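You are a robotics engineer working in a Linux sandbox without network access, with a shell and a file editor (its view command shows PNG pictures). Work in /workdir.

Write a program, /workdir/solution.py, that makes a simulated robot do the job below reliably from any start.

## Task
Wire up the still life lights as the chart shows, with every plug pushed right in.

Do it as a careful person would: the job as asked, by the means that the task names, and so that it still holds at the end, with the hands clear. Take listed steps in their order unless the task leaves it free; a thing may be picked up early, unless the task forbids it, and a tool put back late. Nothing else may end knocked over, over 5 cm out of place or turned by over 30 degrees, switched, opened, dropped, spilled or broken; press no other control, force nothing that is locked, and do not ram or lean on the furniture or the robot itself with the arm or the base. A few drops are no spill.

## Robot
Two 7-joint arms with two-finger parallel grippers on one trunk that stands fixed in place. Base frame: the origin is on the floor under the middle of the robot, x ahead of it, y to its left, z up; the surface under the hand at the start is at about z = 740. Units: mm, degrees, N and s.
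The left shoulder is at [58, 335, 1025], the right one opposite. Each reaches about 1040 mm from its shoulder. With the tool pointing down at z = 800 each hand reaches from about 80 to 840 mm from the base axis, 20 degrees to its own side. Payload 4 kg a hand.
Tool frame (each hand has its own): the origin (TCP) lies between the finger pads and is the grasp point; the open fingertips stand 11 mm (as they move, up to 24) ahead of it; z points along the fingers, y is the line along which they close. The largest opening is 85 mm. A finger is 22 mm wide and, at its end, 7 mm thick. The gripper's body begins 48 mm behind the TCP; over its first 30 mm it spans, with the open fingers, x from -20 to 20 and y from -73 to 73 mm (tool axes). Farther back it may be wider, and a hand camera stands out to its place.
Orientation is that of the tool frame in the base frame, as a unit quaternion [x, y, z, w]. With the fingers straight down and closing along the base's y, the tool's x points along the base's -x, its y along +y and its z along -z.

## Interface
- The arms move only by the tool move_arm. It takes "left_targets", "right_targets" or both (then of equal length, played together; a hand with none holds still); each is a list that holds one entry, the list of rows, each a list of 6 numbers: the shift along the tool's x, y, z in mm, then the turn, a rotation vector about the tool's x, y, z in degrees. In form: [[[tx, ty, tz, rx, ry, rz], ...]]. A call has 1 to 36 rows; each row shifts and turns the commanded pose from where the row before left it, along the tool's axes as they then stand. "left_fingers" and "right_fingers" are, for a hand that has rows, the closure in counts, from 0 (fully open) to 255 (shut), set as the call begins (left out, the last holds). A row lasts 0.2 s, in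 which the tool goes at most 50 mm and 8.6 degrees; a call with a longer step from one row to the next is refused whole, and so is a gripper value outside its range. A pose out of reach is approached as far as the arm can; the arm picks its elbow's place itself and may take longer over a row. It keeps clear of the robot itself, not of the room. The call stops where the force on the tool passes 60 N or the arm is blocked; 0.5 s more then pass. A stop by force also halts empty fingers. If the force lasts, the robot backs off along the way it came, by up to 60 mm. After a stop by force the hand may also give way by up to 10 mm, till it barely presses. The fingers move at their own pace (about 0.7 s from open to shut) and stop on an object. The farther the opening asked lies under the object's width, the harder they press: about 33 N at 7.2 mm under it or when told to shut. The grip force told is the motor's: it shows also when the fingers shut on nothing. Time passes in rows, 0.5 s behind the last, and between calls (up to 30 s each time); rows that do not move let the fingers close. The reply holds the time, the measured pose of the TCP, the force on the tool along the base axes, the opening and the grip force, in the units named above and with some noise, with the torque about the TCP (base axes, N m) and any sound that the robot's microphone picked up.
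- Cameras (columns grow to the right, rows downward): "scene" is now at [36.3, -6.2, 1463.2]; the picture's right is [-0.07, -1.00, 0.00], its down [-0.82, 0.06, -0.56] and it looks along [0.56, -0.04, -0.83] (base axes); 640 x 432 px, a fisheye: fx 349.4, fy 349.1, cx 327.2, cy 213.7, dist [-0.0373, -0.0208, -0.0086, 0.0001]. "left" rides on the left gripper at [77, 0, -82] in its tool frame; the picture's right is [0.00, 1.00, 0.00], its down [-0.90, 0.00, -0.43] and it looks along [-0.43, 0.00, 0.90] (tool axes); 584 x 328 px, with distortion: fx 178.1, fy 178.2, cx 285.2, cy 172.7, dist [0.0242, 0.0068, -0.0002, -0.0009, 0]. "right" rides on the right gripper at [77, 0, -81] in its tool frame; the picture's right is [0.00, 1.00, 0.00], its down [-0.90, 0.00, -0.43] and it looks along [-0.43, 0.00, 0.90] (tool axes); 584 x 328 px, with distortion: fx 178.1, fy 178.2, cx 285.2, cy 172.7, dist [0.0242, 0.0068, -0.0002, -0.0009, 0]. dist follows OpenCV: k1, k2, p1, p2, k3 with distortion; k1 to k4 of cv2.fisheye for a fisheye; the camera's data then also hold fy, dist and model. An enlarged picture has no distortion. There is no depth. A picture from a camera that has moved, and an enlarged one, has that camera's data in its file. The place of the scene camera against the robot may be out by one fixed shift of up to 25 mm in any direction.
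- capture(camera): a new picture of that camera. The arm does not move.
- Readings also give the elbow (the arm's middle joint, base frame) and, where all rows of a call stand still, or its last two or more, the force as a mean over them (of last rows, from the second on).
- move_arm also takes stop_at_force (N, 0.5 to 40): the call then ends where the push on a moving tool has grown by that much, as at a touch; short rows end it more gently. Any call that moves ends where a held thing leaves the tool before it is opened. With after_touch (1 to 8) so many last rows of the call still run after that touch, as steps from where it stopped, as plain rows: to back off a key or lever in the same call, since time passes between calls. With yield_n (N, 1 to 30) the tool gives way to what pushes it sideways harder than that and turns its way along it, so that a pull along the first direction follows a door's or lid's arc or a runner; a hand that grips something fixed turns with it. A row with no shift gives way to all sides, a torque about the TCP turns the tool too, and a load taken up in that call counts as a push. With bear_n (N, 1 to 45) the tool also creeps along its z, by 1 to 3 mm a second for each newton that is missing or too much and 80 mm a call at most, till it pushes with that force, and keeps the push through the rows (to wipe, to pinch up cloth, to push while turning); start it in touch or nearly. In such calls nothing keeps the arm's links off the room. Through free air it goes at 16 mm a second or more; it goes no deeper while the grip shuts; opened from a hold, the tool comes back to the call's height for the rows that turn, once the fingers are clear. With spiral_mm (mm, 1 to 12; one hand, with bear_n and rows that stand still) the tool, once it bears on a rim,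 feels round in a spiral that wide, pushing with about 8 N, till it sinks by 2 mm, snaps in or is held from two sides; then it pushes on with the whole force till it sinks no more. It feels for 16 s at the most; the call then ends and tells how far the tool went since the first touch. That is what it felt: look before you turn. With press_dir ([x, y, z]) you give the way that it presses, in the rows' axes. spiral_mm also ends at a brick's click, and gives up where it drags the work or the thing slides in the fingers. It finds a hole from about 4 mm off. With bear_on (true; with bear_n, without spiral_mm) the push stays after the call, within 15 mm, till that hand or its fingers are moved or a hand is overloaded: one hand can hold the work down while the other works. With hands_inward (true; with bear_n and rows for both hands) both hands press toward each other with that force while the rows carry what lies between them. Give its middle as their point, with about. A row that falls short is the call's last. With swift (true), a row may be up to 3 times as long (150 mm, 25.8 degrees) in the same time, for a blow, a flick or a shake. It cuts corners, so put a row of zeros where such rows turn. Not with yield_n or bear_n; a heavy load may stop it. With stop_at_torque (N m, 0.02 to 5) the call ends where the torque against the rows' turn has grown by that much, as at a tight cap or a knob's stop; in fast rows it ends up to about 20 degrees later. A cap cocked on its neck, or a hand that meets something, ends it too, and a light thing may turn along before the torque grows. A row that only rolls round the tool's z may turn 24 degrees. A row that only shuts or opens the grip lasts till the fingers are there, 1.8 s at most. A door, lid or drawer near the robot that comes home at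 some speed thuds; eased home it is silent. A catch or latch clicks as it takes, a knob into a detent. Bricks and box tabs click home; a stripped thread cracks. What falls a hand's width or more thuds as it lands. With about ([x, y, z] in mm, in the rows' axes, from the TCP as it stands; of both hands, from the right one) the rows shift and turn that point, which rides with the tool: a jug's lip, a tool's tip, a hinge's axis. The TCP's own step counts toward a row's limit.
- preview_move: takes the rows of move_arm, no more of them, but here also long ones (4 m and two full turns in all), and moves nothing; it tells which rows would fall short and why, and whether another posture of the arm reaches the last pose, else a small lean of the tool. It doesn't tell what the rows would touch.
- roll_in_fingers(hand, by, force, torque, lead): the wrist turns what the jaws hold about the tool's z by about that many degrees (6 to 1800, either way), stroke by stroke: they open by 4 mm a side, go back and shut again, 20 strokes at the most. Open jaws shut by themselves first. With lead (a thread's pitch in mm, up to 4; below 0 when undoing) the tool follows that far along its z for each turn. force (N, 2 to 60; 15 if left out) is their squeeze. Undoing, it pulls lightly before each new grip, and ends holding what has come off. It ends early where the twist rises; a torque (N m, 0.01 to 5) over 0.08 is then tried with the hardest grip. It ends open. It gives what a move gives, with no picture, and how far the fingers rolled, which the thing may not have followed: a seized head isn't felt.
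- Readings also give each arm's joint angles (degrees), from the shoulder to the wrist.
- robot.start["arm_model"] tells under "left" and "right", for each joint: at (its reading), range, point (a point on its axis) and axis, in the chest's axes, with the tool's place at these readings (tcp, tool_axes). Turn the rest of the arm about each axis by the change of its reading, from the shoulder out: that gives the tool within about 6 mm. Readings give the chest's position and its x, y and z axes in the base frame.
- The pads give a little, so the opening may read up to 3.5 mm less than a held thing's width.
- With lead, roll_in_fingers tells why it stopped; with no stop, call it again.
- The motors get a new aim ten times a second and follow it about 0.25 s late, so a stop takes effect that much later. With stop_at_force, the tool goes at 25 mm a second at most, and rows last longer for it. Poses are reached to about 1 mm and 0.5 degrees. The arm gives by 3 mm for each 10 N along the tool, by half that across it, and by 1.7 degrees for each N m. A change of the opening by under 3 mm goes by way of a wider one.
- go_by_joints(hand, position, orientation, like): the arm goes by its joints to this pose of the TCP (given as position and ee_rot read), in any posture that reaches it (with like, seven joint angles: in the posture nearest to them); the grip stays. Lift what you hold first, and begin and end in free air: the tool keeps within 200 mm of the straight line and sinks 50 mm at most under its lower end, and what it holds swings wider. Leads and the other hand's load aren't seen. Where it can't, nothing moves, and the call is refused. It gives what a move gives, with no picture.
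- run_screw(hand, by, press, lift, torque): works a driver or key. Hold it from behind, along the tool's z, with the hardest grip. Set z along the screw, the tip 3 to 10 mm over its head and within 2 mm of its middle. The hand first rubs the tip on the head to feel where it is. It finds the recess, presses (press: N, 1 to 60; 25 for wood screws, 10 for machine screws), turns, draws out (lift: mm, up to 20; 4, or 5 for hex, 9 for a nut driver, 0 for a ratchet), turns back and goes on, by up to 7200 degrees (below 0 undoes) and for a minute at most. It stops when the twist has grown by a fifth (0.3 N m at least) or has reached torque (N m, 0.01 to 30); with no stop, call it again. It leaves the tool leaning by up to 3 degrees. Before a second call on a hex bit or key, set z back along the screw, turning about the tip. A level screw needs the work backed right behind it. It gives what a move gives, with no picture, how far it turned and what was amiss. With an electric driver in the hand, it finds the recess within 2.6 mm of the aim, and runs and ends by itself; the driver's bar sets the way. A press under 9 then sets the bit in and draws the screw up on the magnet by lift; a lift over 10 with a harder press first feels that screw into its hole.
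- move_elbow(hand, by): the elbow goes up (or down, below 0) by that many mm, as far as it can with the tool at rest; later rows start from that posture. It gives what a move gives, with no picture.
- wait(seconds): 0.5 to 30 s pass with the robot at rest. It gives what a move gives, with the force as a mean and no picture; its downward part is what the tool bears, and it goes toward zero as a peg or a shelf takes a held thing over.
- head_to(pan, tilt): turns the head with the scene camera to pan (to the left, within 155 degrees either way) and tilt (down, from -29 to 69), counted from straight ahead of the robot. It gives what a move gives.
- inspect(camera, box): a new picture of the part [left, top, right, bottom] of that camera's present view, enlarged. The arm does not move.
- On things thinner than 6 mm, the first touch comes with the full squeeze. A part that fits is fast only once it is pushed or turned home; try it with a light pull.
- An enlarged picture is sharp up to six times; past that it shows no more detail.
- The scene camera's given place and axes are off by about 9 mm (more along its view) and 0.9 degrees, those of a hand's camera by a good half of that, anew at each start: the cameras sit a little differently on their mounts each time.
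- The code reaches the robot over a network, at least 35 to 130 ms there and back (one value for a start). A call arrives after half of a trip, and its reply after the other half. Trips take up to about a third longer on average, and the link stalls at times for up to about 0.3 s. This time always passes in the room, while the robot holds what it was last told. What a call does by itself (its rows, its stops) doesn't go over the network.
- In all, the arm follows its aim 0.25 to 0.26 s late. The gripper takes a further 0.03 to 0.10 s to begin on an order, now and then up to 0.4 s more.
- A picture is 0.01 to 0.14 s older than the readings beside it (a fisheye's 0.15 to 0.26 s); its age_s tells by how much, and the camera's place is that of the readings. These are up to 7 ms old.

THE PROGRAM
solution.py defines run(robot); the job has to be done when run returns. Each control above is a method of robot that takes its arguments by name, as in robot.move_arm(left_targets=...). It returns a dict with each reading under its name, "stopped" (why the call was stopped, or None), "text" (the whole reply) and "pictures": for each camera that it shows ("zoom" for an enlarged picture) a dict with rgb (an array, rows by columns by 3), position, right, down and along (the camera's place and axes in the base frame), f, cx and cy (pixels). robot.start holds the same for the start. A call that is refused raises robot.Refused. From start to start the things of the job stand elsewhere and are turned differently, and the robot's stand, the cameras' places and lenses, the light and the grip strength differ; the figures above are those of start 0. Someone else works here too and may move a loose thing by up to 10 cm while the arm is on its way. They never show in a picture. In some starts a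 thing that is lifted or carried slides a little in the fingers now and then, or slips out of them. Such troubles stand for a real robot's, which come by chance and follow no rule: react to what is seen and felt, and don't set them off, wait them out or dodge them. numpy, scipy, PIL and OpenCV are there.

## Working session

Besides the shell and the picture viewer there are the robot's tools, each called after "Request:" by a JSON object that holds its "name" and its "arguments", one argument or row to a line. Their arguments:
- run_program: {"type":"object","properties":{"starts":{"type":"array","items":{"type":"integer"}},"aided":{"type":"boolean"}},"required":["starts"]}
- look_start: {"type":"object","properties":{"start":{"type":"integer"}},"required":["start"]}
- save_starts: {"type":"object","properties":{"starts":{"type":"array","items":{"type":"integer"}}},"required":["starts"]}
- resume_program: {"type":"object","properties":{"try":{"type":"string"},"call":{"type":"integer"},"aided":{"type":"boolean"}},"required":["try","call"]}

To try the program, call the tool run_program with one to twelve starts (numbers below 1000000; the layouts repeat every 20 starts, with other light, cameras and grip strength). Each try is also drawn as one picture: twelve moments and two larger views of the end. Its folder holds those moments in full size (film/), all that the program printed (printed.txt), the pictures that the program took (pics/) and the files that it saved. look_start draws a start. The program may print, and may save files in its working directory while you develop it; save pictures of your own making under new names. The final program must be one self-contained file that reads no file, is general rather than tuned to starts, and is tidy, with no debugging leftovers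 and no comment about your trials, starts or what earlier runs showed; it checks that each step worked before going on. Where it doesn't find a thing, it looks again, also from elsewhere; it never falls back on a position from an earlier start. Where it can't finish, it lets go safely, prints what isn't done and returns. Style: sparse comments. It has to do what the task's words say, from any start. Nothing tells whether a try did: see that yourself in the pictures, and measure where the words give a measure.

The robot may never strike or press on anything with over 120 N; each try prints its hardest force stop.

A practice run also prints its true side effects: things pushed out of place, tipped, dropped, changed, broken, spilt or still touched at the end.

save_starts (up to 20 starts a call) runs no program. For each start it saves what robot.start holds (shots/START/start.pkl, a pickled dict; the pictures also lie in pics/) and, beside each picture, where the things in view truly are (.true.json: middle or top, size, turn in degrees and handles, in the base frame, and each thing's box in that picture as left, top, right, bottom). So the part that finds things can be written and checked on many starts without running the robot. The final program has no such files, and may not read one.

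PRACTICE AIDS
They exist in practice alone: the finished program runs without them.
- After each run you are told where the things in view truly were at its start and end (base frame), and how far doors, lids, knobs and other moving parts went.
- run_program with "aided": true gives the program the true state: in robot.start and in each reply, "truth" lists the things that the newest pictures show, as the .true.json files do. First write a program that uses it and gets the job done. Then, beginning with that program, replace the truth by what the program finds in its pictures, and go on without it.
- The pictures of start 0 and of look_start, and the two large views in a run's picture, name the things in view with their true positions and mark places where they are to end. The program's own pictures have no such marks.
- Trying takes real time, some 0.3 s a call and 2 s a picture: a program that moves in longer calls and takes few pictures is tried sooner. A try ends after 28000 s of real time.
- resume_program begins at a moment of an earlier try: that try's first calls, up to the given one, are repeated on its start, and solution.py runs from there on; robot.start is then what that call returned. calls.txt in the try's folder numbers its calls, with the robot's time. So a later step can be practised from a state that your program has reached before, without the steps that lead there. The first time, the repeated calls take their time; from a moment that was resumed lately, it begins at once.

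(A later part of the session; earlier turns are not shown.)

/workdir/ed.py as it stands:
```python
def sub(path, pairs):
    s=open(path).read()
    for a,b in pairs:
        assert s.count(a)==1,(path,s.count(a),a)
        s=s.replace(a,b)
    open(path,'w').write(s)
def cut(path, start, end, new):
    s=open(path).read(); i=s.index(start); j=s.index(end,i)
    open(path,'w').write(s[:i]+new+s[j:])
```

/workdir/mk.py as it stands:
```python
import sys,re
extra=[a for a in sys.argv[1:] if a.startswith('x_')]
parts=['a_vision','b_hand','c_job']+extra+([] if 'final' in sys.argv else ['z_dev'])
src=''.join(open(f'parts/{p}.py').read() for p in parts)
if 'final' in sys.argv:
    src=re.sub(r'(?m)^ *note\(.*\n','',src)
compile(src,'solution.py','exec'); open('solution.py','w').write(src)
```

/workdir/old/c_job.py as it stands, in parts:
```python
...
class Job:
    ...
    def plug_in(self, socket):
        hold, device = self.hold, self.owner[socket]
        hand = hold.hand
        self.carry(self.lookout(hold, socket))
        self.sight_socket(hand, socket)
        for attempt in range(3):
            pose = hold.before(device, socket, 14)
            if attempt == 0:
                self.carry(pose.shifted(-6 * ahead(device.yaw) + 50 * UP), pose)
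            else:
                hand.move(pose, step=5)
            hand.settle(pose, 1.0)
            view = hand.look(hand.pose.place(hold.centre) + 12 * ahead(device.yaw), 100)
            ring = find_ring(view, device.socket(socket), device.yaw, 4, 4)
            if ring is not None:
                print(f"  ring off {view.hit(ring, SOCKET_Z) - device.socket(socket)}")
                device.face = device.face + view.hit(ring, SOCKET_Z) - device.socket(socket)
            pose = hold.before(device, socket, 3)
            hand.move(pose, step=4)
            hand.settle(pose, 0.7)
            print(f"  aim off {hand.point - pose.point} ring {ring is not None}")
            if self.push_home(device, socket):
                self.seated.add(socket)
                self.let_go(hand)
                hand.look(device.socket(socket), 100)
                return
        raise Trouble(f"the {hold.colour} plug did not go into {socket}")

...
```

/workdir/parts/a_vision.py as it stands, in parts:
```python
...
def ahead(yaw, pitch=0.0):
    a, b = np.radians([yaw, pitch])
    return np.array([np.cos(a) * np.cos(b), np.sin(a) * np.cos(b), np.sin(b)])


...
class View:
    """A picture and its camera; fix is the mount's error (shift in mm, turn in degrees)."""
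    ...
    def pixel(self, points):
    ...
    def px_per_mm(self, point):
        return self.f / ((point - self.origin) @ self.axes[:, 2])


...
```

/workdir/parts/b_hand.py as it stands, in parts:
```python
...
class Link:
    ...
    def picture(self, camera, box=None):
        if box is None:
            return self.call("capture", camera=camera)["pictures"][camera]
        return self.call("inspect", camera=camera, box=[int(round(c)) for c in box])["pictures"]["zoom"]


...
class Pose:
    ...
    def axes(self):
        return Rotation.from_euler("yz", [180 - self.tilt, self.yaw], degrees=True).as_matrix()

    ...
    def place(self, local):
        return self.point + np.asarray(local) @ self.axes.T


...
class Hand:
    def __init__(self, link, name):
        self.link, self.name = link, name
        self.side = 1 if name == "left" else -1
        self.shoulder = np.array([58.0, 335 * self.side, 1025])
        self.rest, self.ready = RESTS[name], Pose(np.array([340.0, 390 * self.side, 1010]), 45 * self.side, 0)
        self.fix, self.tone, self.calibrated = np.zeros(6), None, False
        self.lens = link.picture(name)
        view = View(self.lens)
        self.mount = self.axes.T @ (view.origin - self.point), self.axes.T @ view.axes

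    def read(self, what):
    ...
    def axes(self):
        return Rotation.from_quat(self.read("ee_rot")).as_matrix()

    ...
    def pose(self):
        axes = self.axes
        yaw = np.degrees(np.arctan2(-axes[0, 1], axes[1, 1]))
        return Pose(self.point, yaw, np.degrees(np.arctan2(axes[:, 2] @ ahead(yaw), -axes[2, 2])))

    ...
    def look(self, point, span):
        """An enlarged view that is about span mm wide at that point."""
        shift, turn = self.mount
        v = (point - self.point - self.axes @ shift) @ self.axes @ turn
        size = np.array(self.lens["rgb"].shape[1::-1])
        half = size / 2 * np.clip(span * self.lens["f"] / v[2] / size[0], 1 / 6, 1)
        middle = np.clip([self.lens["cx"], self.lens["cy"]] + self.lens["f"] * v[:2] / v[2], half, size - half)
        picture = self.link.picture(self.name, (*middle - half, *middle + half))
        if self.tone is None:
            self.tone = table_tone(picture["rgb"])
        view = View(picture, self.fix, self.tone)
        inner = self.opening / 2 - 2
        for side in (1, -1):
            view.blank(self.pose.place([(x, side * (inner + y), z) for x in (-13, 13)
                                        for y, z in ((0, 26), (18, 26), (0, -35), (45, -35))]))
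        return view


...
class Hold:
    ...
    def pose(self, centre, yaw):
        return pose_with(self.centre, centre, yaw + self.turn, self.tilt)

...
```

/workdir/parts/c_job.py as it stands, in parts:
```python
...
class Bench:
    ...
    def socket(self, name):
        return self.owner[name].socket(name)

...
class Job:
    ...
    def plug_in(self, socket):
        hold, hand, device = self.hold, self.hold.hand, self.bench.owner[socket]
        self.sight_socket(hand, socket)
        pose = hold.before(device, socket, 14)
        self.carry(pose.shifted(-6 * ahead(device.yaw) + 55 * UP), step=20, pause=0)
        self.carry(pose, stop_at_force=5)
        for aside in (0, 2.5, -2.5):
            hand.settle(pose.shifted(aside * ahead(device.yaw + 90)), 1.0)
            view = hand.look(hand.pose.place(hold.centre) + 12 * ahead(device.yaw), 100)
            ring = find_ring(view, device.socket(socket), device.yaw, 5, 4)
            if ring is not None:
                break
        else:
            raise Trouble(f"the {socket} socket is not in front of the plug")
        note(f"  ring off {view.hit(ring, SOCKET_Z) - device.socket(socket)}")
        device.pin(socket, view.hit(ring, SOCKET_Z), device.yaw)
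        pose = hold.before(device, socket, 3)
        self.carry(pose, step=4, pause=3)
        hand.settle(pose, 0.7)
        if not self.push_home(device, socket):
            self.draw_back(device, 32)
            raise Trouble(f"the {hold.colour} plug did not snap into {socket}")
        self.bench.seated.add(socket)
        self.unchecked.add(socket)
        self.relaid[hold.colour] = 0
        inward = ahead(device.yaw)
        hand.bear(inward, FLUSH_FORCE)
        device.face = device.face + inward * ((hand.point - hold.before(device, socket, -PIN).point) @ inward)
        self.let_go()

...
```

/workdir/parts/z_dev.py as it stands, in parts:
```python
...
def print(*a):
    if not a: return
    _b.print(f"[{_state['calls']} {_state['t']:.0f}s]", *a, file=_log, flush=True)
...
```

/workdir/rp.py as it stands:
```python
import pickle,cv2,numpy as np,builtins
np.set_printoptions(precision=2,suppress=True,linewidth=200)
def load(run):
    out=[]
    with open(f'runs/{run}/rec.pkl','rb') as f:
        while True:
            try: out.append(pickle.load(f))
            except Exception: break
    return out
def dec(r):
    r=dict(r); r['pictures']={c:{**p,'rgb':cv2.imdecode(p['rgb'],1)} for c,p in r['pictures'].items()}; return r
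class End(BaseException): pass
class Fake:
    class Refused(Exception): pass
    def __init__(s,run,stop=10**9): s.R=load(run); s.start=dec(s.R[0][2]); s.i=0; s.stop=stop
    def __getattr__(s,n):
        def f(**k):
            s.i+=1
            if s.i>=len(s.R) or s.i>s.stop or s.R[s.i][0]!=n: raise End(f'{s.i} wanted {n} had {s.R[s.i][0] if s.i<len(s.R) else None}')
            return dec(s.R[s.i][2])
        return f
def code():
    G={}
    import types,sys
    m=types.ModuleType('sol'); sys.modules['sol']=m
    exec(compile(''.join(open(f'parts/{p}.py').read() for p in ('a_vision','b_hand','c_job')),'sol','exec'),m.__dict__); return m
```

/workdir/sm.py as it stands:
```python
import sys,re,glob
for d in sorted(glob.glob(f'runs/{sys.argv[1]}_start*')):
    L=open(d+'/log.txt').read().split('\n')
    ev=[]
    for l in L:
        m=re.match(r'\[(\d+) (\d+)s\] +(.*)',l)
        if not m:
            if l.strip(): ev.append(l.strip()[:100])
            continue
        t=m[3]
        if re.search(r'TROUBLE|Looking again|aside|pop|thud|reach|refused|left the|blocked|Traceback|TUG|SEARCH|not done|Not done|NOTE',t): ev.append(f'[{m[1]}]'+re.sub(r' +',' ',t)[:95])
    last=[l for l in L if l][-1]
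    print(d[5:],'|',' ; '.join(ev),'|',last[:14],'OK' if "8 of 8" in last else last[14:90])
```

View /workdir/tmp/a.png

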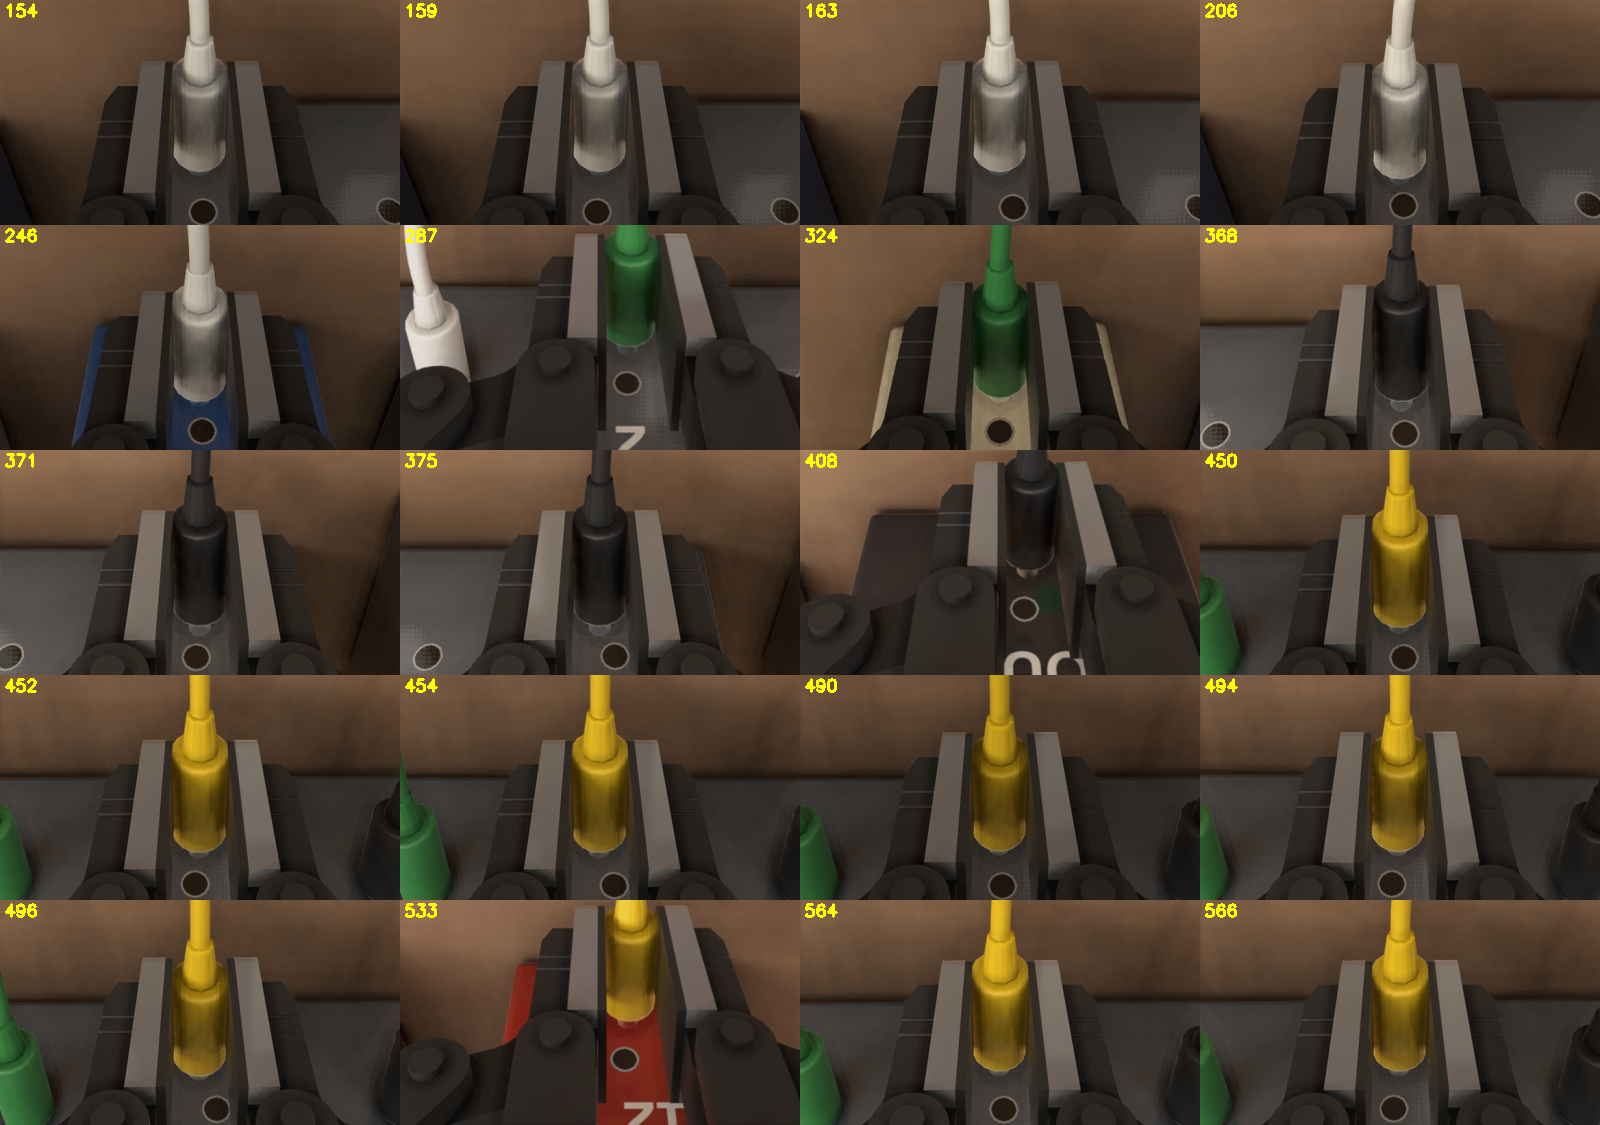

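```bash
cd /workdir && python - <<'E'
from ed import *
sub('parts/b_hand.py',[
('''        self.lens = link.picture(name)
        view = View(self.lens)
        self.mount = self.axes.T @ (view.origin - self.point), self.axes.T @ view.axes
''','''        picture = link.picture(name)
        self.lens = {**picture, "position": (picture["position"] - self.point) @ self.axes,  # in the tool frame
                     **{axis: np.array(picture[axis]) @ self.axes for axis in ("right", "down", "along")}}
'''),
('''        shift, turn = self.mount
        v = (point - self.point - self.axes @ shift) @ self.axes @ turn
        size = np.array(self.lens["rgb"].shape[1::-1])
        half = size / 2 * np.clip(span * self.lens["f"] / v[2] / size[0], 1 / 6, 1)
        middle = np.clip([self.lens["cx"], self.lens["cy"]] + self.lens["f"] * v[:2] / v[2], half, size - half)
''','''        lens, local = View(self.lens, self.fix), (point - self.point) @ self.axes
        size = np.array(lens.rgb.shape[1::-1])
        half = size / 2 * np.clip(span * lens.px_per_mm(local) / size[0], 1 / 6, 1)
        middle = np.clip(lens.pixel(local), half, size - half)
'''),
])
sub('parts/c_job.py',[
('''hand.look(hand.pose.place(hold.centre) + 12 * ahead(device.yaw), 100)''','''hand.look(device.socket(socket), 100)'''),
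])
E
python mk.py && python - <<'E'
from rp import *
R=load('030_start201'); print(R[1][2]['pictures']['left'].keys(), R[1][2]['pictures']['left'].get('model'), type(R[1][2]['pictures']['left']['position']))
E
```

```text
dict_keys(['position', 'right', 'down', 'along', 'f', 'cx', 'cy', 'fy', 'dist', 'model', 'age_s', 'rgb']) radial <class 'numpy.ndarray'>
```

Request:
{"name": "run_program", "arguments": {
  "starts": [259,258,244,235,250,230],
  "aided": true
}}

```text
start 259: the program ran to its end; ended at 736 s after 415 calls; force stops 0; side effects: none; picture: runs/035_start259/film.png
truly, at the start (base frame, mm): green lead middle [373.0, 122.0, 742.0]; green plug middle [482.0, 103.0, 746.0], turned -113.0 degrees; green plug middle [462.0, 57.0, 746.0], turned -113.0 degrees; white lead middle [364.0, -113.0, 743.0]; white plug middle [458.0, -55.0, 746.0], turned -72.0 degrees; white plug middle [473.0, -103.0, 746.0], turned -72.0 degrees; black lead middle [346.0, -204.0, 743.0]; black plug middle [457.0, -196.0, 747.0], turned -96.0 degrees; black plug middle [447.0, -243.0, 746.0], turned -98.0 degrees; yellow lead middle [281.0, -379.0, 741.0]; yellow plug middle [375.0, -321.0, 746.0], turned -71.0 degrees; yellow plug middle [391.0, -368.0, 746.0], turned -71.0 degrees; cream spotlight middle [598.0, -380.0, 807.0], turned -87.0 degrees; battery pack middle [585.0, 90.0, 782.0], turned -90.0 degrees; blue spotlight middle [597.0, -271.0, 807.0], turned -94.0 degrees; red spotlight middle [596.0, 203.0, 807.0], turned -90.0 degrees
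truly, at the end (base frame, mm): green lead middle [419.0, -252.0, 758.0]; green plug middle [517.0, -118.0, 780.0], turned -92.0 degrees; green plug middle [521.0, -383.0, 780.0], turned -88.0 degrees; white lead middle [411.0, -210.0, 757.0]; white plug middle [520.0, -259.0, 780.0], turned 83.0 degrees; white plug middle [514.0, -168.0, 780.0], turned 87.0 degrees; black lead middle [439.0, 75.0, 785.0]; black plug middle [521.0, -18.0, 780.0], turned -91.0 degrees; black plug middle [522.0, 90.0, 780.0], turned 90.0 degrees; yellow lead middle [420.0, 69.0, 791.0]; yellow plug middle [519.0, -68.0, 780.0], turned 87.0 degrees; yellow plug middle [522.0, 210.0, 780.0], turned 91.0 degrees

start 258: the program ran to its end; ended at 737 s after 437 calls; force stops 0; side effects: none; picture: runs/035_start258/film.png
truly, at the start (base frame, mm): green lead middle [423.0, 219.0, 742.0]; green plug middle [525.0, 177.0, 746.0], turned -126.0 degrees; green plug middle [496.0, 137.0, 746.0], turned -126.0 degrees; white lead middle [423.0, -59.0, 744.0]; white plug middle [528.0, -22.0, 746.0], turned -82.0 degrees; white plug middle [534.0, -74.0, 747.0], turned -87.0 degrees; black lead middle [440.0, -152.0, 744.0]; black plug middle [549.0, -108.0, 746.0], turned -83.0 degrees; black plug middle [543.0, -166.0, 746.0], turned -81.0 degrees; yellow lead middle [448.0, -293.0, 743.0]; yellow plug middle [539.0, -251.0, 746.0], turned -79.0 degrees; yellow plug middle [565.0, -290.0, 746.0], turned -78.0 degrees; battery pack middle [663.0, 84.0, 782.0], turned -93.0 degrees; red spotlight middle [682.0, 201.0, 807.0], turned -91.0 degrees; lamp dimmer middle [672.0, -99.0, 777.0], turned -88.0 degrees; blue spotlight middle [696.0, -266.0, 807.0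], turned -88.0 degrees
truly, at the end (base frame, mm): green lead middle [525.0, -269.0, 795.0]; green plug middle [622.0, -389.0, 780.0], turned 89.0 degrees; green plug middle [617.0, -121.0, 780.0], turned -92.0 degrees; white lead middle [527.0, -252.0, 781.0]; white plug middle [618.0, -263.0, 780.0], turned 91.0 degrees; white plug middle [615.0, -171.0, 780.0], turned -92.0 degrees; black lead middle [502.0, 32.0, 757.0]; black plug middle [600.0, 88.0, 780.0], turned -93.0 degrees; black plug middle [621.0, -21.0, 779.0], turned -91.0 degrees; yellow lead middle [522.0, 86.0, 772.0]; yellow plug middle [619.0, -71.0, 780.0], turned -93.0 degrees; yellow plug middle [607.0, 208.0, 780.0], turned 91.0 degrees

start 244: the program ran to its end; ended at 781 s after 454 calls; force stops 0; side effects: none; picture: runs/035_start244/film.png
truly, at the start (base frame, mm): green lead middle [440.0, 275.0, 742.0]; green plug middle [548.0, 252.0, 746.0], turned -115.0 degrees; green plug middle [526.0, 207.0, 746.0], turned -115.0 degrees; white lead middle [447.0, 45.0, 743.0]; white plug middle [521.0, 126.0, 746.0], turned -55.0 degrees; white plug middle [550.0, 85.0, 746.0], turned -56.0 degrees; black lead middle [460.0, -75.0, 743.0]; black plug middle [568.0, -100.0, 746.0], turned -117.0 degrees; black plug middle [546.0, -144.0, 746.0], turned -116.0 degrees; yellow lead middle [433.0, -184.0, 744.0]; yellow plug middle [539.0, -214.0, 746.0], turned -118.0 degrees; yellow plug middle [517.0, -257.0, 746.0], turned -118.0 degrees; blue spotlight middle [700.0, -184.0, 807.0], turned -90.0 degrees; cream spotlight middle [696.0, -289.0, 807.0], turned -90.0 degrees; lamp dimmer middle [677.0, 2.0, 777.0], turned -88.0 degrees; battery pack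 middle [676.0, 179.0, 782.0], turned -89.0 degrees
truly, at the end (base frame, mm): green lead middle [527.0, -175.0, 768.0]; green plug middle [618.0, -288.0, 780.0], turned 89.0 degrees; green plug middle [623.0, -23.0, 780.0], turned -90.0 degrees; white lead middle [514.0, -127.0, 756.0]; white plug middle [623.0, -73.0, 780.0], turned -90.0 degrees; white plug middle [622.0, -180.0, 780.0], turned -90.0 degrees; black lead middle [534.0, 150.0, 763.0]; black plug middle [622.0, 77.0, 779.0], turned -89.0 degrees; black plug middle [613.0, 178.0, 780.0], turned -89.0 degrees; yellow lead middle [525.0, 169.0, 760.0]; yellow plug middle [622.0, 311.0, 780.0], turned -90.0 degrees; yellow plug middle [623.0, 27.0, 780.0], turned -90.0 degrees

start 235: the program ran to its end; ended at 717 s after 423 calls; force stops 0; side effects: none; picture: runs/035_start235/film.png
truly, at the start (base frame, mm): green lead middle [309.0, 279.0, 742.0]; green plug middle [407.0, 328.0, 746.0], turned -77.0 degrees; green plug middle [419.0, 279.0, 746.0], turned -77.0 degrees; white lead middle [315.0, 27.0, 742.0]; white plug middle [422.0, 52.0, 746.0], turned -91.0 degrees; white plug middle [423.0, 1.0, 746.0], turned -90.0 degrees; black lead middle [310.0, -48.0, 744.0]; black plug middle [414.0, -103.0, 746.0], turned -131.0 degrees; black plug middle [370.0, -129.0, 746.0], turned -123.0 degrees; yellow lead middle [315.0, -300.0, 742.0]; yellow plug middle [391.0, -221.0, 746.0], turned -58.0 degrees; yellow plug middle [418.0, -263.0, 746.0], turned -58.0 degrees; battery pack middle [516.0, 188.0, 782.0], turned -90.0 degrees; red spotlight middle [546.0, 303.0, 807.0], turned -90.0 degrees; blue spotlight middle [550.0, -185.0, 807.0], turned -90.0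 degrees; cream spotlight middle [549.0, -290.0, 807.0], turned -90.0 degrees
truly, at the end (base frame, mm): green lead middle [370.0, -157.0, 757.0]; green plug middle [468.0, -28.0, 779.0], turned -91.0 degrees; green plug middle [472.0, -289.0, 780.0], turned -91.0 degrees; white lead middle [362.0, -130.0, 755.0]; white plug middle [466.0, -77.0, 780.0], turned -92.0 degrees; white plug middle [472.0, -180.0, 780.0], turned -90.0 degrees; black lead middle [383.0, 158.0, 765.0]; black plug middle [472.0, 73.0, 780.0], turned -92.0 degrees; black plug middle [453.0, 188.0, 780.0], turned -91.0 degrees; yellow lead middle [382.0, 188.0, 771.0]; yellow plug middle [472.0, 310.0, 780.0], turned -90.0 degrees; yellow plug middle [470.0, 23.0, 779.0], turned 87.0 degrees

start 250: the program ran to its end; ended at 772 s after 459 calls; force stops 0; side effects: none; picture: runs/035_start250/film.png
truly, at the start (base frame, mm): green lead middle [341.0, 118.0, 742.0]; green plug middle [425.0, 185.0, 746.0], turned -64.0 degrees; green plug middle [448.0, 141.0, 746.0], turned -65.0 degrees; white lead middle [355.0, -29.0, 743.0]; white plug middle [462.0, -6.0, 746.0], turned -90.0 degrees; white plug middle [463.0, -57.0, 746.0], turned -90.0 degrees; black lead middle [366.0, -236.0, 743.0]; black plug middle [454.0, -170.0, 746.0], turned -64.0 degrees; black plug middle [475.0, -214.0, 746.0], turned -63.0 degrees; yellow lead middle [327.0, -328.0, 742.0]; yellow plug middle [429.0, -291.0, 747.0], turned -86.0 degrees; yellow plug middle [437.0, -340.0, 746.0], turned -83.0 degrees; cream spotlight middle [599.0, -340.0, 807.0], turned -90.0 degrees; blue spotlight middle [600.0, -234.0, 807.0], turned -90.0 degrees; battery pack middle [560.0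, 133.0, 782.0], turned -90.0 degrees; red spotlight middle [589.0, 255.0, 807.0], turned -95.0 degrees
truly, at the end (base frame, mm): green lead middle [418.0, -205.0, 761.0]; green plug middle [523.0, -78.0, 780.0], turned -89.0 degrees; green plug middle [522.0, -339.0, 780.0], turned -91.0 degrees; white lead middle [428.0, -214.0, 773.0]; white plug middle [523.0, -230.0, 780.0], turned 90.0 degrees; white plug middle [523.0, -128.0, 780.0], turned -90.0 degrees; black lead middle [406.0, 93.0, 779.0]; black plug middle [523.0, 22.0, 780.0], turned -90.0 degrees; black plug middle [497.0, 133.0, 780.0], turned 90.0 degrees; yellow lead middle [436.0, 137.0, 777.0]; yellow plug middle [523.0, -28.0, 780.0], turned -91.0 degrees; yellow plug middle [515.0, 268.0, 780.0], turned 85.0 degrees

start 230: the program ran to its end; ended at 721 s after 428 calls; force stops 0; side effects: none; picture: runs/035_start230/film.png
truly, at the start (base frame, mm): green lead middle [341.0, 118.0, 742.0]; green plug middle [425.0, 185.0, 746.0], turned -64.0 degrees; green plug middle [448.0, 141.0, 746.0], turned -65.0 degrees; white lead middle [355.0, -29.0, 743.0]; white plug middle [462.0, -6.0, 746.0], turned -90.0 degrees; white plug middle [463.0, -57.0, 746.0], turned -90.0 degrees; black lead middle [366.0, -236.0, 743.0]; black plug middle [454.0, -170.0, 746.0], turned -64.0 degrees; black plug middle [475.0, -214.0, 746.0], turned -63.0 degrees; yellow lead middle [327.0, -328.0, 742.0]; yellow plug middle [429.0, -291.0, 747.0], turned -86.0 degrees; yellow plug middle [437.0, -340.0, 746.0], turned -83.0 degrees; battery pack middle [560.0, 133.0, 782.0], turned -90.0 degrees; red spotlight middle [589.0, 255.0, 807.0], turned -95.0 degrees; blue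 spotlight middle [600.0, -234.0, 807.0], turned -90.0 degrees; lamp dimmer middle [582.0, -52.0, 777.0], turned -92.0 degrees
truly, at the end (base frame, mm): green lead middle [418.0, -207.0, 761.0]; green plug middle [523.0, -79.0, 780.0], turned -89.0 degrees; green plug middle [522.0, -341.0, 780.0], turned -90.0 degrees; white lead middle [430.0, -222.0, 773.0]; white plug middle [522.0, -231.0, 780.0], turned 91.0 degrees; white plug middle [523.0, -129.0, 780.0], turned -90.0 degrees; black lead middle [405.0, 98.0, 777.0]; black plug middle [522.0, 21.0, 780.0], turned -90.0 degrees; black plug middle [497.0, 133.0, 780.0], turned 90.0 degrees; yellow lead middle [428.0, 122.0, 754.0]; yellow plug middle [515.0, 268.0, 780.0], turned -95.0 degrees; yellow plug middle [522.0, -28.0, 780.0], turned -91.0 degrees
```

```bash
cd /workdir && python sm.py 035 2>&1 | tail -80 && python chk.py 035 2>&1 | tail -40
```

```text
035_start230 |  | [428 721s] 8 o OK
035_start235 |  | [423 717s] 8 o OK
035_start244 | [271]Looking again: the black plug did not snap into IN. ; [273]aside at [-94.9 74.1 6.5] | [454 781s] 8 o OK
035_start250 | [356]> heard: thud ; [356]> stopped in row 17 (right hand): the held thing left the tool; the commanded pose is now the m ; [356]Looking again: stopped in row 17 (right hand): the held thing left the tool. | [459 772s] 8 o OK
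035_start258 |  | [437 737s] 8 o OK
035_start259 |  | [415 736s] 8 o OK
035_start230 RE -0.3 1 1.0 OU 0.0 IN 1.0 2 0.0 CR -1.0 3 0.0 BL 0.0 | moved 4 lamp dimmer, turned 2 lamp dimmer
035_start235 RE -1.0 1 -0.1 OU 0.0 IN -0.3 2 0.2 CR -1.0 3 0.4 BL 0.0 | moved 11 lamp dimmer, turned 1 lamp dimmer
035_start244 RE -0.9 1 0.0 OU 0.0 IN 1.0 2 0.0 CR 0.0 3 0.0 BL 0.0 | moved 9 lamp dimmer, turned 2 lamp dimmer
035_start250 RE -0.1 1 0.0 OU 1.0 IN 0.0 2 0.0 CR 0.0 3 0.0 BL 0.0 | moved 4 lamp dimmer, turned 2 lamp dimmer
035_start258 RE 0.0 1 -0.1 OU 0.1 IN -0.3 2 0.2 CR 0.0 3 0.4 BL -0.1 | moved 9 lamp dimmer, turned 4 lamp dimmer
035_start259 RE -1.0 1 0.4 OU 0.0 IN 1.0 2 -0.2 CR -0.9 3 0.1 BL 0.7 | moved 9 lamp dimmer, turned 2 lamp dimmer
```

```bash
cd /workdir && cat parts/a_vision.py
```

```text
"""Wires up the still life lights, one plug at a time, guided by the scene and hand cameras."""
from collections import Counter, defaultdict
from dataclasses import dataclass, field, replace
from itertools import product

import cv2
import numpy as np
from scipy import ndimage
from scipy.optimize import least_squares
from scipy.spatial.transform import Rotation

TABLE_Z = 740.0
SOCKET_Z = TABLE_Z + 40
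PLUG_RADIUS, PLUG_HALF, PIN = 6.5, 13.0, 10.0
PLUG_Z = TABLE_Z + PLUG_RADIUS
FOOT_INSET = 3.5
UP = np.array([0.0, 0.0, 1.0])
CONTRAST = {"black": (-1, 0, 0), "white": (0, 0, 1), "yellow": (0, 1, -0.6), "green": (-0.8, 1, 0)}
COLOURS = tuple(CONTRAST)


def ahead(yaw, pitch=0.0):
    a, b = np.radians([yaw, pitch])
    return np.array([np.cos(a) * np.cos(b), np.sin(a) * np.cos(b), np.sin(b)])


def wrap(angle):
    return (angle + 180) % 360 - 180


def at_height(point, z):
    return np.array([point[0], point[1], z], float)


def gap(a, b):
    return float(np.hypot(a[0] - b[0], a[1] - b[1]))


def ramp(x, zero, one):
    return np.clip((x - zero) / (one - zero), 0, 1)


@dataclass(eq=False)
class Device:
    """A box with sockets; face is the middle of its front at socket height, yaw points into it."""
    name: str
    colour: str
    width: float
    depth: float
    height: float
    sockets: dict
    face: np.ndarray = None
    yaw: float = 0.0

    def socket(self, name):
        return self.face + self.sockets[name] * ahead(self.yaw + 90)

    def pin(self, name, place, yaw):
        """Sets the device so that this socket is at that place."""
        self.face, self.yaw = place - self.sockets[name] * ahead(yaw + 90), yaw


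@dataclass(eq=False)
class Plug:
    """centre is the middle of the plug's body; yaw and pitch give the way its pin points."""
    colour: str
    centre: np.ndarray
    yaw: float
    pitch: float = 0.0
    score: float = 0.0

    @property
    def axis(self):
        return ahead(self.yaw, self.pitch)


# ---------------------------------------------------------------- pictures

def table_tone(rgb):
    """Log colour of the table: the commonest warm tone in the picture."""
    tones = np.log(rgb.reshape(-1, 3)[::7] + 6.0)
    chroma = tones[:, [0, 2]] - tones[:, [1]]
    keep = (chroma[:, 0] > 0.08) & (chroma[:, 1] < -0.08) & (tones[:, 1] > 3.7)
    for reach in (0.15, 0.07, 0.04):
        if not keep.any():
            return np.median(tones, 0)
        keep &= np.linalg.norm(chroma - np.median(chroma[keep], 0), axis=1) < reach
    return np.median(tones[keep] if keep.any() else tones, 0)


def shade(rgb, tone, colour):
    """How surely each pixel has that colour (0 to 1), judged against the table's tone."""
    rel = np.log(rgb + 6.0) - tone.astype(np.float32)
    red, blue, light = rel[..., 0] - rel[..., 1], rel[..., 2] - rel[..., 1], rel.mean(-1)
    cool = blue - red
    neutral = ramp(cool, 0.08, 0.24) * ramp(cool, 0.85, 0.7) * ramp(red, -0.45, -0.35)
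    masks = {
        "table": lambda: ramp(np.hypot(red, blue), 0.17, 0.08),
        "green": lambda: ramp(red, -0.2, -0.55) * ramp(blue, 0.15, 0.0),
        "yellow": lambda: ramp(blue, -0.25, -0.6) * ramp(red, 0.16, 0.06) * ramp(red, -0.45, -0.3),
        "white": lambda: neutral * ramp(light, -0.05, 0.25),
        "black": lambda: neutral * ramp(light, -0.15, -0.4),
        "grey": lambda: neutral * ramp(light, 0.35, 0.15),
        "red": lambda: ramp(red, 0.2, 0.5),
        "blue": lambda: ramp(cool, 0.55, 0.9) * ramp(blue, 0.2, 0.35),
        "cream": lambda: ramp(cool, 0.06, 0.16) * ramp(cool, 0.38, 0.3) * ramp(light, -0.3, 0.0),
    }
    return masks[colour]() * (rgb.max(-1) > 0)


class View:
    """A picture and its camera; fix is the mount's error (shift in mm, turn in degrees)."""

    def __init__(self, picture, fix=np.zeros(6), tone=None):
        self.picture = picture
        axes = Rotation.from_matrix(np.array([picture[k] for k in ("right", "down", "along")]).T)
        self.origin = np.asarray(picture["position"]) + axes.apply(np.array(fix[:3]))
        self.axes = (axes * Rotation.from_rotvec(fix[3:], degrees=True)).as_matrix()
        self.f, self.middle = picture["f"], np.array([picture["cx"], picture["cy"]])
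        self.tone = tone
        self.rgb = picture["rgb"].astype(np.float32) + 0.5
        self.masked = self.rgb.copy()

    def blank(self, points):
        """Marks the convex hull of these points as unseen."""
        hull = cv2.convexHull(np.clip(self.pixel(points), -9000, 9000).astype(np.int32))
        cv2.fillConvexPoly(self.masked, hull, (np.nan,) * 3)

    def pixel(self, points):
        v = (np.asarray(points) - self.origin) @ self.axes
        xy = v[..., :2] / np.maximum(v[..., 2:], 1e-3)
        if self.picture.get("model") == "fisheye":
            r = np.linalg.norm(xy, axis=-1, keepdims=True) + 1e-9
            t = np.arctan(r)
            xy = xy / r * t * np.polyval([*self.picture["dist"][::-1], 1], t * t)
        return self.middle + self.f * xy

    def hit(self, pixel, z):
        ray = self.axes @ np.append((pixel - self.middle) / self.f, 1)
        return self.origin + ray * (z - self.origin[2]) / ray[2]

    def colours_at(self, pixels, masked=False):
        u, v = np.moveaxis(np.clip(pixels, -50, 5000).astype(np.float32), -1, 0)
        image = self.masked if masked else self.rgb
        return np.nan_to_num(cv2.remap(image, u, v, cv2.INTER_LINEAR, borderValue=(np.nan,) * 3))

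    def sample(self, points, masked=True):
        return self.colours_at(self.pixel(points), masked)

    def px_per_mm(self, point):
        return self.f / ((point - self.origin) @ self.axes[:, 2])


class Plan:
    """Views redrawn as seen from straight above at height z; rows run along x, columns along y."""

    def __init__(self, views, low, high, z, step):
        self.low, self.step, self.tone = at_height(low, z), step, views[0].tone
        xs, ys = (np.arange(low[i], high[i], step) for i in (0, 1))
        self.points = np.stack(np.broadcast_arrays(xs[:, None], ys[None], z), -1)
        self.rgb = views[0].sample(self.points)
        for view in views[1:]:
            self.rgb = np.where(self.rgb.max(-1, keepdims=True) > 0, self.rgb, view.sample(self.points))
        self.masks = {}

    def mask(self, colour):
        if colour not in self.masks:
            mask = shade(self.rgb, self.tone, colour).astype(np.float32)
            if colour == "black":  # fills the highlight along a plug
                mask = ndimage.grey_closing(mask, size=2 * int(2.3 / self.step) + 1)
            self.masks[colour] = mask
        return self.masks[colour]

    def room(self, colour, allowed):
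        """The distance to the nearest lead of another colour."""
        others = np.max([self.mask(c) for c in COLOURS if c != colour], 0) > 0.6
        own = ndimage.binary_dilation(self.mask(colour) > 0.6, iterations=int(3 / self.step))
        return ndimage.distance_transform_edt(~(others & ~own & allowed)) * self.step

    def value(self, image, points):
        index = (np.asarray(points)[..., :2] - self.low[:2]) / self.step
        return ndimage.map_coordinates(image, np.moveaxis(index, -1, 0), order=1)

    def match(self, image, patches, yaws, allowed):
        """Best (score, point, yaw) of a pattern of weighted patches (back, front, right, left, weight)."""
        if not allowed.any():
            return -1.0, None, 0.0
        n = int(max(np.hypot(max(map(abs, p[:2])), max(map(abs, p[2:4]))) for p in patches) / self.step) + 1
        rows, columns = np.nonzero(allowed)
        crop = np.s_[max(rows.min() - n, 0):rows.max() + n + 1, max(columns.min() - n, 0):columns.max() + n + 1]
        x, y = np.mgrid[-n:n + 1, -n:n + 1] * self.step
        best = -1.0, None, 0.0
        for yaw in yaws:
            c, s = ahead(yaw)[:2]
            u, w = x * c + y * s, y * c - x * s
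            kernel = np.zeros(u.shape, np.float32)
            for back, front, right, left, weight in patches:
                depth = np.minimum(np.minimum(u - back, front - u), np.minimum(w - right, left - w))
                inside = np.clip(depth / self.step + 0.5, 0, 1)
                kernel += weight * inside / inside.sum()
            score = cv2.filter2D(image[crop], -1, kernel, borderType=cv2.BORDER_CONSTANT)
            score[~allowed[crop]] = -1
            peak = np.unravel_index(score.argmax(), score.shape)
            if score[peak] > best[0]:
                best = float(score[peak]), self.points[crop][peak], float(yaw)
        return best

    def within(self, point, reach):
        return np.linalg.norm(self.points[..., :2] - point[:2], axis=-1) <= reach


def mirrored(back, front, inner, outer, weight):
    return [(back, front, inner, outer, weight / 2), (back, front, -outer, -inner, weight / 2)]


def match_device(plan, device, yaws, allowed, rim):
    """Finds the foot of a device's front in a plan of the table top; rim is the width of the edge bands."""
    half = device.width / 2
    patches = [(0, rim, -half, half, 0.2), (-rim, 0, -half, half, -0.2),
               (rim, 25, -half + 12, half - 12, 0.15),
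               *mirrored(1, 6, half - 9, half - 1, 0.15), *mirrored(1, 6, half + 2, half + 10, -0.3)]
    return plan.match(plan.mask(device.colour) - plan.mask("table"), patches, yaws, allowed)


def find_ring(view, near, yaw, sideways, upward, least=0.7):
    """Pixel of the socket's ring on an upright face, or None."""
    step = 0.2
    up, side = (np.arange(-r - 5.6, r + 5.7, step) for r in (upward, sideways))
    points = near + up[:, None, None] * UP + side[None, :, None] * ahead(yaw + 90)
    grey = np.sqrt(view.sample(points, masked=False).mean(-1)).astype(np.float32)
    r = np.hypot(*np.mgrid[-27:28, -27:28]) * step
    blur = np.hypot(0.15, 0.75 / view.px_per_mm(near)) / step
    disc, ring = (ndimage.gaussian_filter(m.astype(np.float32), blur) for m in (r < 3.2, (r >= 3.2) & (r < 3.75)))
    score = np.max([cv2.matchTemplate(grey, k * ring - disc, cv2.TM_CCOEFF_NORMED) for k in (-0.5, 1, 3, 10)], 0)
    i, j = np.unravel_index(score.argmax(), score.shape)
    return view.pixel(points[i + 27, j + 27]) if score[i, j] > least else None


def find_plugs(plan, colour, allowed, slack):
    """Plugs of a colour in a plan, best first; slack allows for the outline's growth in a slanted view."""
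    mask = plan.mask(colour)
    patches = [*mirrored(-12, 12, 3.5, 6, 1.0), *mirrored(-12, 12, 7.5 + slack, 10.5 + slack, -0.7),
               *mirrored(14 + slack, 18 + slack, 3.5, 7, -0.3), (25, 33, -4, 4, -0.25),
               (-30, -14, -2, 2, 0.3), *mirrored(-22 - slack, -15 - slack, 5, 8, -0.2)]
    thick = ndimage.gaussian_filter(mask, 3 / plan.step) > 0.65
    labels, count = ndimage.label(thick & allowed)
    plugs = []
    for label in range(1, count + 1):
        blob = labels == label
        if not 20 < blob.sum() * plan.step ** 2 < 2500:
            continue
        blob = ndimage.binary_dilation(blob, iterations=int(3 / plan.step))
        for _ in range(2):
            score, point, yaw = plan.match(mask, patches, range(-180, 180, 10), blob)
            if score < 0.7:
                break
            score, point, yaw = plan.match(mask, patches, yaw + np.arange(-6, 7, 2), plan.within(point, 3))
            if all(gap(point, p.centre) > 12 for p in plugs):
                plugs.append(Plug(colour, point, wrap(yaw), score=score))
            offset = plan.points - point
            blob &= (np.abs(offset @ ahead(yaw)) > 24) | (np.abs(offset @ ahead(yaw + 90)) > 11)
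    return sorted(plugs, key=lambda p: -p.score)


def find_stretch(plan, colour, allowed):
    """(point, yaw) of a straight piece of cable with room for the fingers on both sides, or None."""
    patches = [(-10, 10, -1.2, 1.2, 1.0), *mirrored(-14, 14, 6, 19, -3.0)]
    score, point, yaw = plan.match(plan.mask(colour), patches, range(-90, 90, 10), allowed)
    return (point, yaw) if score > 0.5 else None


def body_outline(view, pose):
    """Corners and outward normals of the outline of a plug's body at pose (x, y, z, yaw, pitch)."""
    axis, side = ahead(pose[3], pose[4]), ahead(pose[3] + 90)
    turn = np.linspace(0, 2 * np.pi, 24, endpoint=False)[:, None]
    rim = PLUG_RADIUS * (np.cos(turn) * side + np.sin(turn) * np.cross(axis, side))
    pixels = view.pixel(pose[:3] + np.vstack([rim + PLUG_HALF * axis, rim - PLUG_HALF * axis]))
    corners = pixels[cv2.convexHull(pixels.astype(np.float32), returnPoints=False)[:, 0]]
    edges = np.roll(corners, -1, 0) - corners
    normals = edges[:, ::-1] * [1, -1] / np.linalg.norm(edges, axis=1, keepdims=True)
    return corners, normals


def outline_edges(view, colour, pose, reach):
    """Pixels where the plug's colour ends, sought across the expected outline."""
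    corners, normals = body_outline(view, pose)
    lengths = np.linalg.norm(np.roll(corners, -1, 0) - corners, axis=1)
    ends = np.cumsum(lengths)
    along = np.linspace(0, ends[-1], 90, endpoint=False)
    k = np.searchsorted(ends, along, side="right")
    starts = corners[k] + normals[k, ::-1] * [-1, 1] * (along - ends[k] + lengths[k])[:, None]
    scale = view.px_per_mm(pose[:3])
    offsets = np.arange(-reach - 1, reach + 1.01, 0.1) * scale
    rgb = view.colours_at(starts[:, None] + offsets[None, :, None] * normals[k][:, None])
    own = shade(rgb, view.tone, colour)
    tint = rgb / np.exp(view.tone) @ CONTRAST[colour]
    fall = -ndimage.gaussian_filter1d(tint, 3, axis=1, order=1)[:, 10:-10]
    fall *= (own[:, :-20] - own[:, 20:]) > 0.4
    side = ahead(pose[3] + 90)
    slant = side @ (view.origin - pose[:3]) / (view.origin[2] - pose[2])
    if colour == "black" and abs(slant) > 0.08:  # the near flank merges with its shadow
        near = view.pixel(pose[:3] + np.sign(slant) * side) - view.pixel(pose[:3])
        fall[normals[k] @ near > 0.5 * np.linalg.norm(near)] = 0
    best = fall.argmax(1)
    return (starts + offsets[best + 10, None] * normals[k])[fall.max(1) > 0]


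def fit_plug(views, plug, give):
    """Fits the body's outline in all views; give is how freely height and pitch may change. Returns plug, misfit."""
    start = np.array([*plug.centre, plug.yaw, plug.pitch, 0])
    pose, freedom = start.copy(), np.array([20, 20, give, 40, 3 * give, 1])
    for reach in (3.5, 2.5, 1.5):
        edges = [outline_edges(view, plug.colour, pose, reach) for view in views]
        if min(map(len, edges)) < 20:
            return plug, np.inf

        def misfit(p):
            out = [(p - start) / freedom]
            for view, points in zip(views, edges):
                corners, normals = body_outline(view, p)
                out.append((points @ normals.T - (corners * normals).sum(1)).max(1) / view.px_per_mm(p[:3]) - p[5])
            return np.concatenate(out)

        fit = least_squares(misfit, pose, loss="soft_l1", f_scale=0.25, x_scale=[1, 1, 1, 4, 4, 1], max_nfev=25)
        pose = fit.x
    return Plug(plug.colour, pose[:3], wrap(pose[3]), pose[4], plug.score), float(np.median(np.abs(fit.fun[6:])))


def sight_front(view, device, reach):
    """The device as its outline shows it in a hand view, near its last place; or None."""
    span = device.width / 2 + reach + 15
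    plan = Plan([view], device.face[:2] - [reach + 60, span], device.face[:2] + [reach + 60, span], TABLE_Z, 1.0)
    foot = device.face + FOOT_INSET * ahead(device.yaw)
    score, point, yaw = match_device(plan, device, device.yaw + np.arange(-18, 19, 3), plan.within(foot, reach), 4)
    if score < 0.45:
        return None
    _, point, yaw = match_device(plan, device, yaw + np.arange(-2.5, 2.6, 0.5), plan.within(point, min(reach, 4)), 2)
    return replace(device, face=at_height(point, SOCKET_Z) - FOOT_INSET * ahead(yaw), yaw=yaw)


def find_rings(view, device, names, sideways, upward):
    rings = {name: find_ring(view, device.socket(name), device.yaw, sideways, upward) for name in names}
    return {name: pixel for name, pixel in rings.items() if pixel is not None}


def fit_mount(sightings, device):
    """The hand camera's mounting error and the device's place that explain all ring sightings best."""
    def misfit(x):
        out = [x[:6] / [30, 30, 30, 4, 4, 4]]
        for picture, rings in sightings:
            view = View(picture, x[:6])
            for name, pixel in rings.items():
                socket = at_height(x[6:8], SOCKET_Z) + device.sockets[name] * ahead(x[8] + 90)
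                out.append(view.pixel(socket) - pixel)
        return np.concatenate(out)

    fit = least_squares(misfit, [0] * 6 + [*device.face[:2], device.yaw], loss="soft_l1", f_scale=0.5)
    return fit.x[:6], at_height(fit.x[6:8], SOCKET_Z), fit.x[8], float(np.percentile(np.abs(fit.fun[6:]), 85))


def fit_eye(picture, marks):
    """The scene camera's likeliest error that brings known points to their pixels."""
    def misfit(fix):
        view = View(picture, fix)
        return np.concatenate([fix / [40, 40, 40, 2, 2, 2], *(view.pixel(point) - pixel for point, pixel in marks)])

    return least_squares(misfit, np.zeros(6), loss="soft_l1").x


# ---------------------------------------------------------------- the chart

# where each socket is drawn, as a share of the way from the red lamp's box to the blue one's
CHART_PLACES = {"RED": 0, "OUT": 0.225, "IN": 0.44, "1": 0.556, "2": 0.672, "3": 0.788, "BLUE": 1, "CREAM": 1.195}
INKS = {"black": (0.25, 0.25, 0.27), "white": (0.8, 0.8, 0.8), "yellow": (0.9, 0.75, 0.25), "green": (0.3, 0.58, 0.36)}


def box_middles(mask):
    labels, _ = ndimage.label(ndimage.binary_closing(mask, iterations=4))
    boxes = [box for box in ndimage.find_objects(labels) if all(20 < s.stop - s.start < 80 for s in box)]
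    return [np.array([(s.start + s.stop) / 2 for s in box]) for box in boxes]


def wire_colours(rgb, red, blue):
    """The colour of the wire under each socket of the chart."""
    right = blue - red
    down = np.array([right[1], -right[0]])
    shares = np.arange(-0.05, 1.25, 0.002)
    points = red + shares[:, None, None] * right + np.linspace(0.16, 0.18, 5)[:, None] * down
    line = np.stack([ndimage.map_coordinates(rgb[..., c], points.T, order=1).mean(0) for c in range(3)], -1)
    line = ndimage.uniform_filter1d(line, 8, axis=0) / (np.percentile(line, 70, axis=0) + 1)
    colours = {}
    for socket, share in CHART_PLACES.items():
        window = line[np.abs(shares - share) < 0.04]
        ink = window[window.min(1).argmin()]
        colours[socket] = min(INKS, key=lambda colour: np.linalg.norm(ink - INKS[colour]))
    return colours


def read_chart(view, middle):
    """The two sockets that each lead joins on an upright chart near that point, or None."""
    down, right = np.mgrid[-130:150, -400:400]
    rgb = view.sample(middle - np.stack([0 * down, right, down], -1))
    r, g, b = np.moveaxis((rgb + 4) / (np.percentile(rgb, 85, axis=(0, 1)) + 4), -1, 0)
    for red in box_middles(r > 1.8 * g):
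        for blue in box_middles(b > 1.5 * r):
            if blue[1] - red[1] > 150:
                colours = wire_colours(rgb, red, blue)
                wiring = {c: [socket for socket in colours if colours[socket] == c] for c in COLOURS}
                if all(len(sockets) == 2 for sockets in wiring.values()):
                    return wiring
    return None
```

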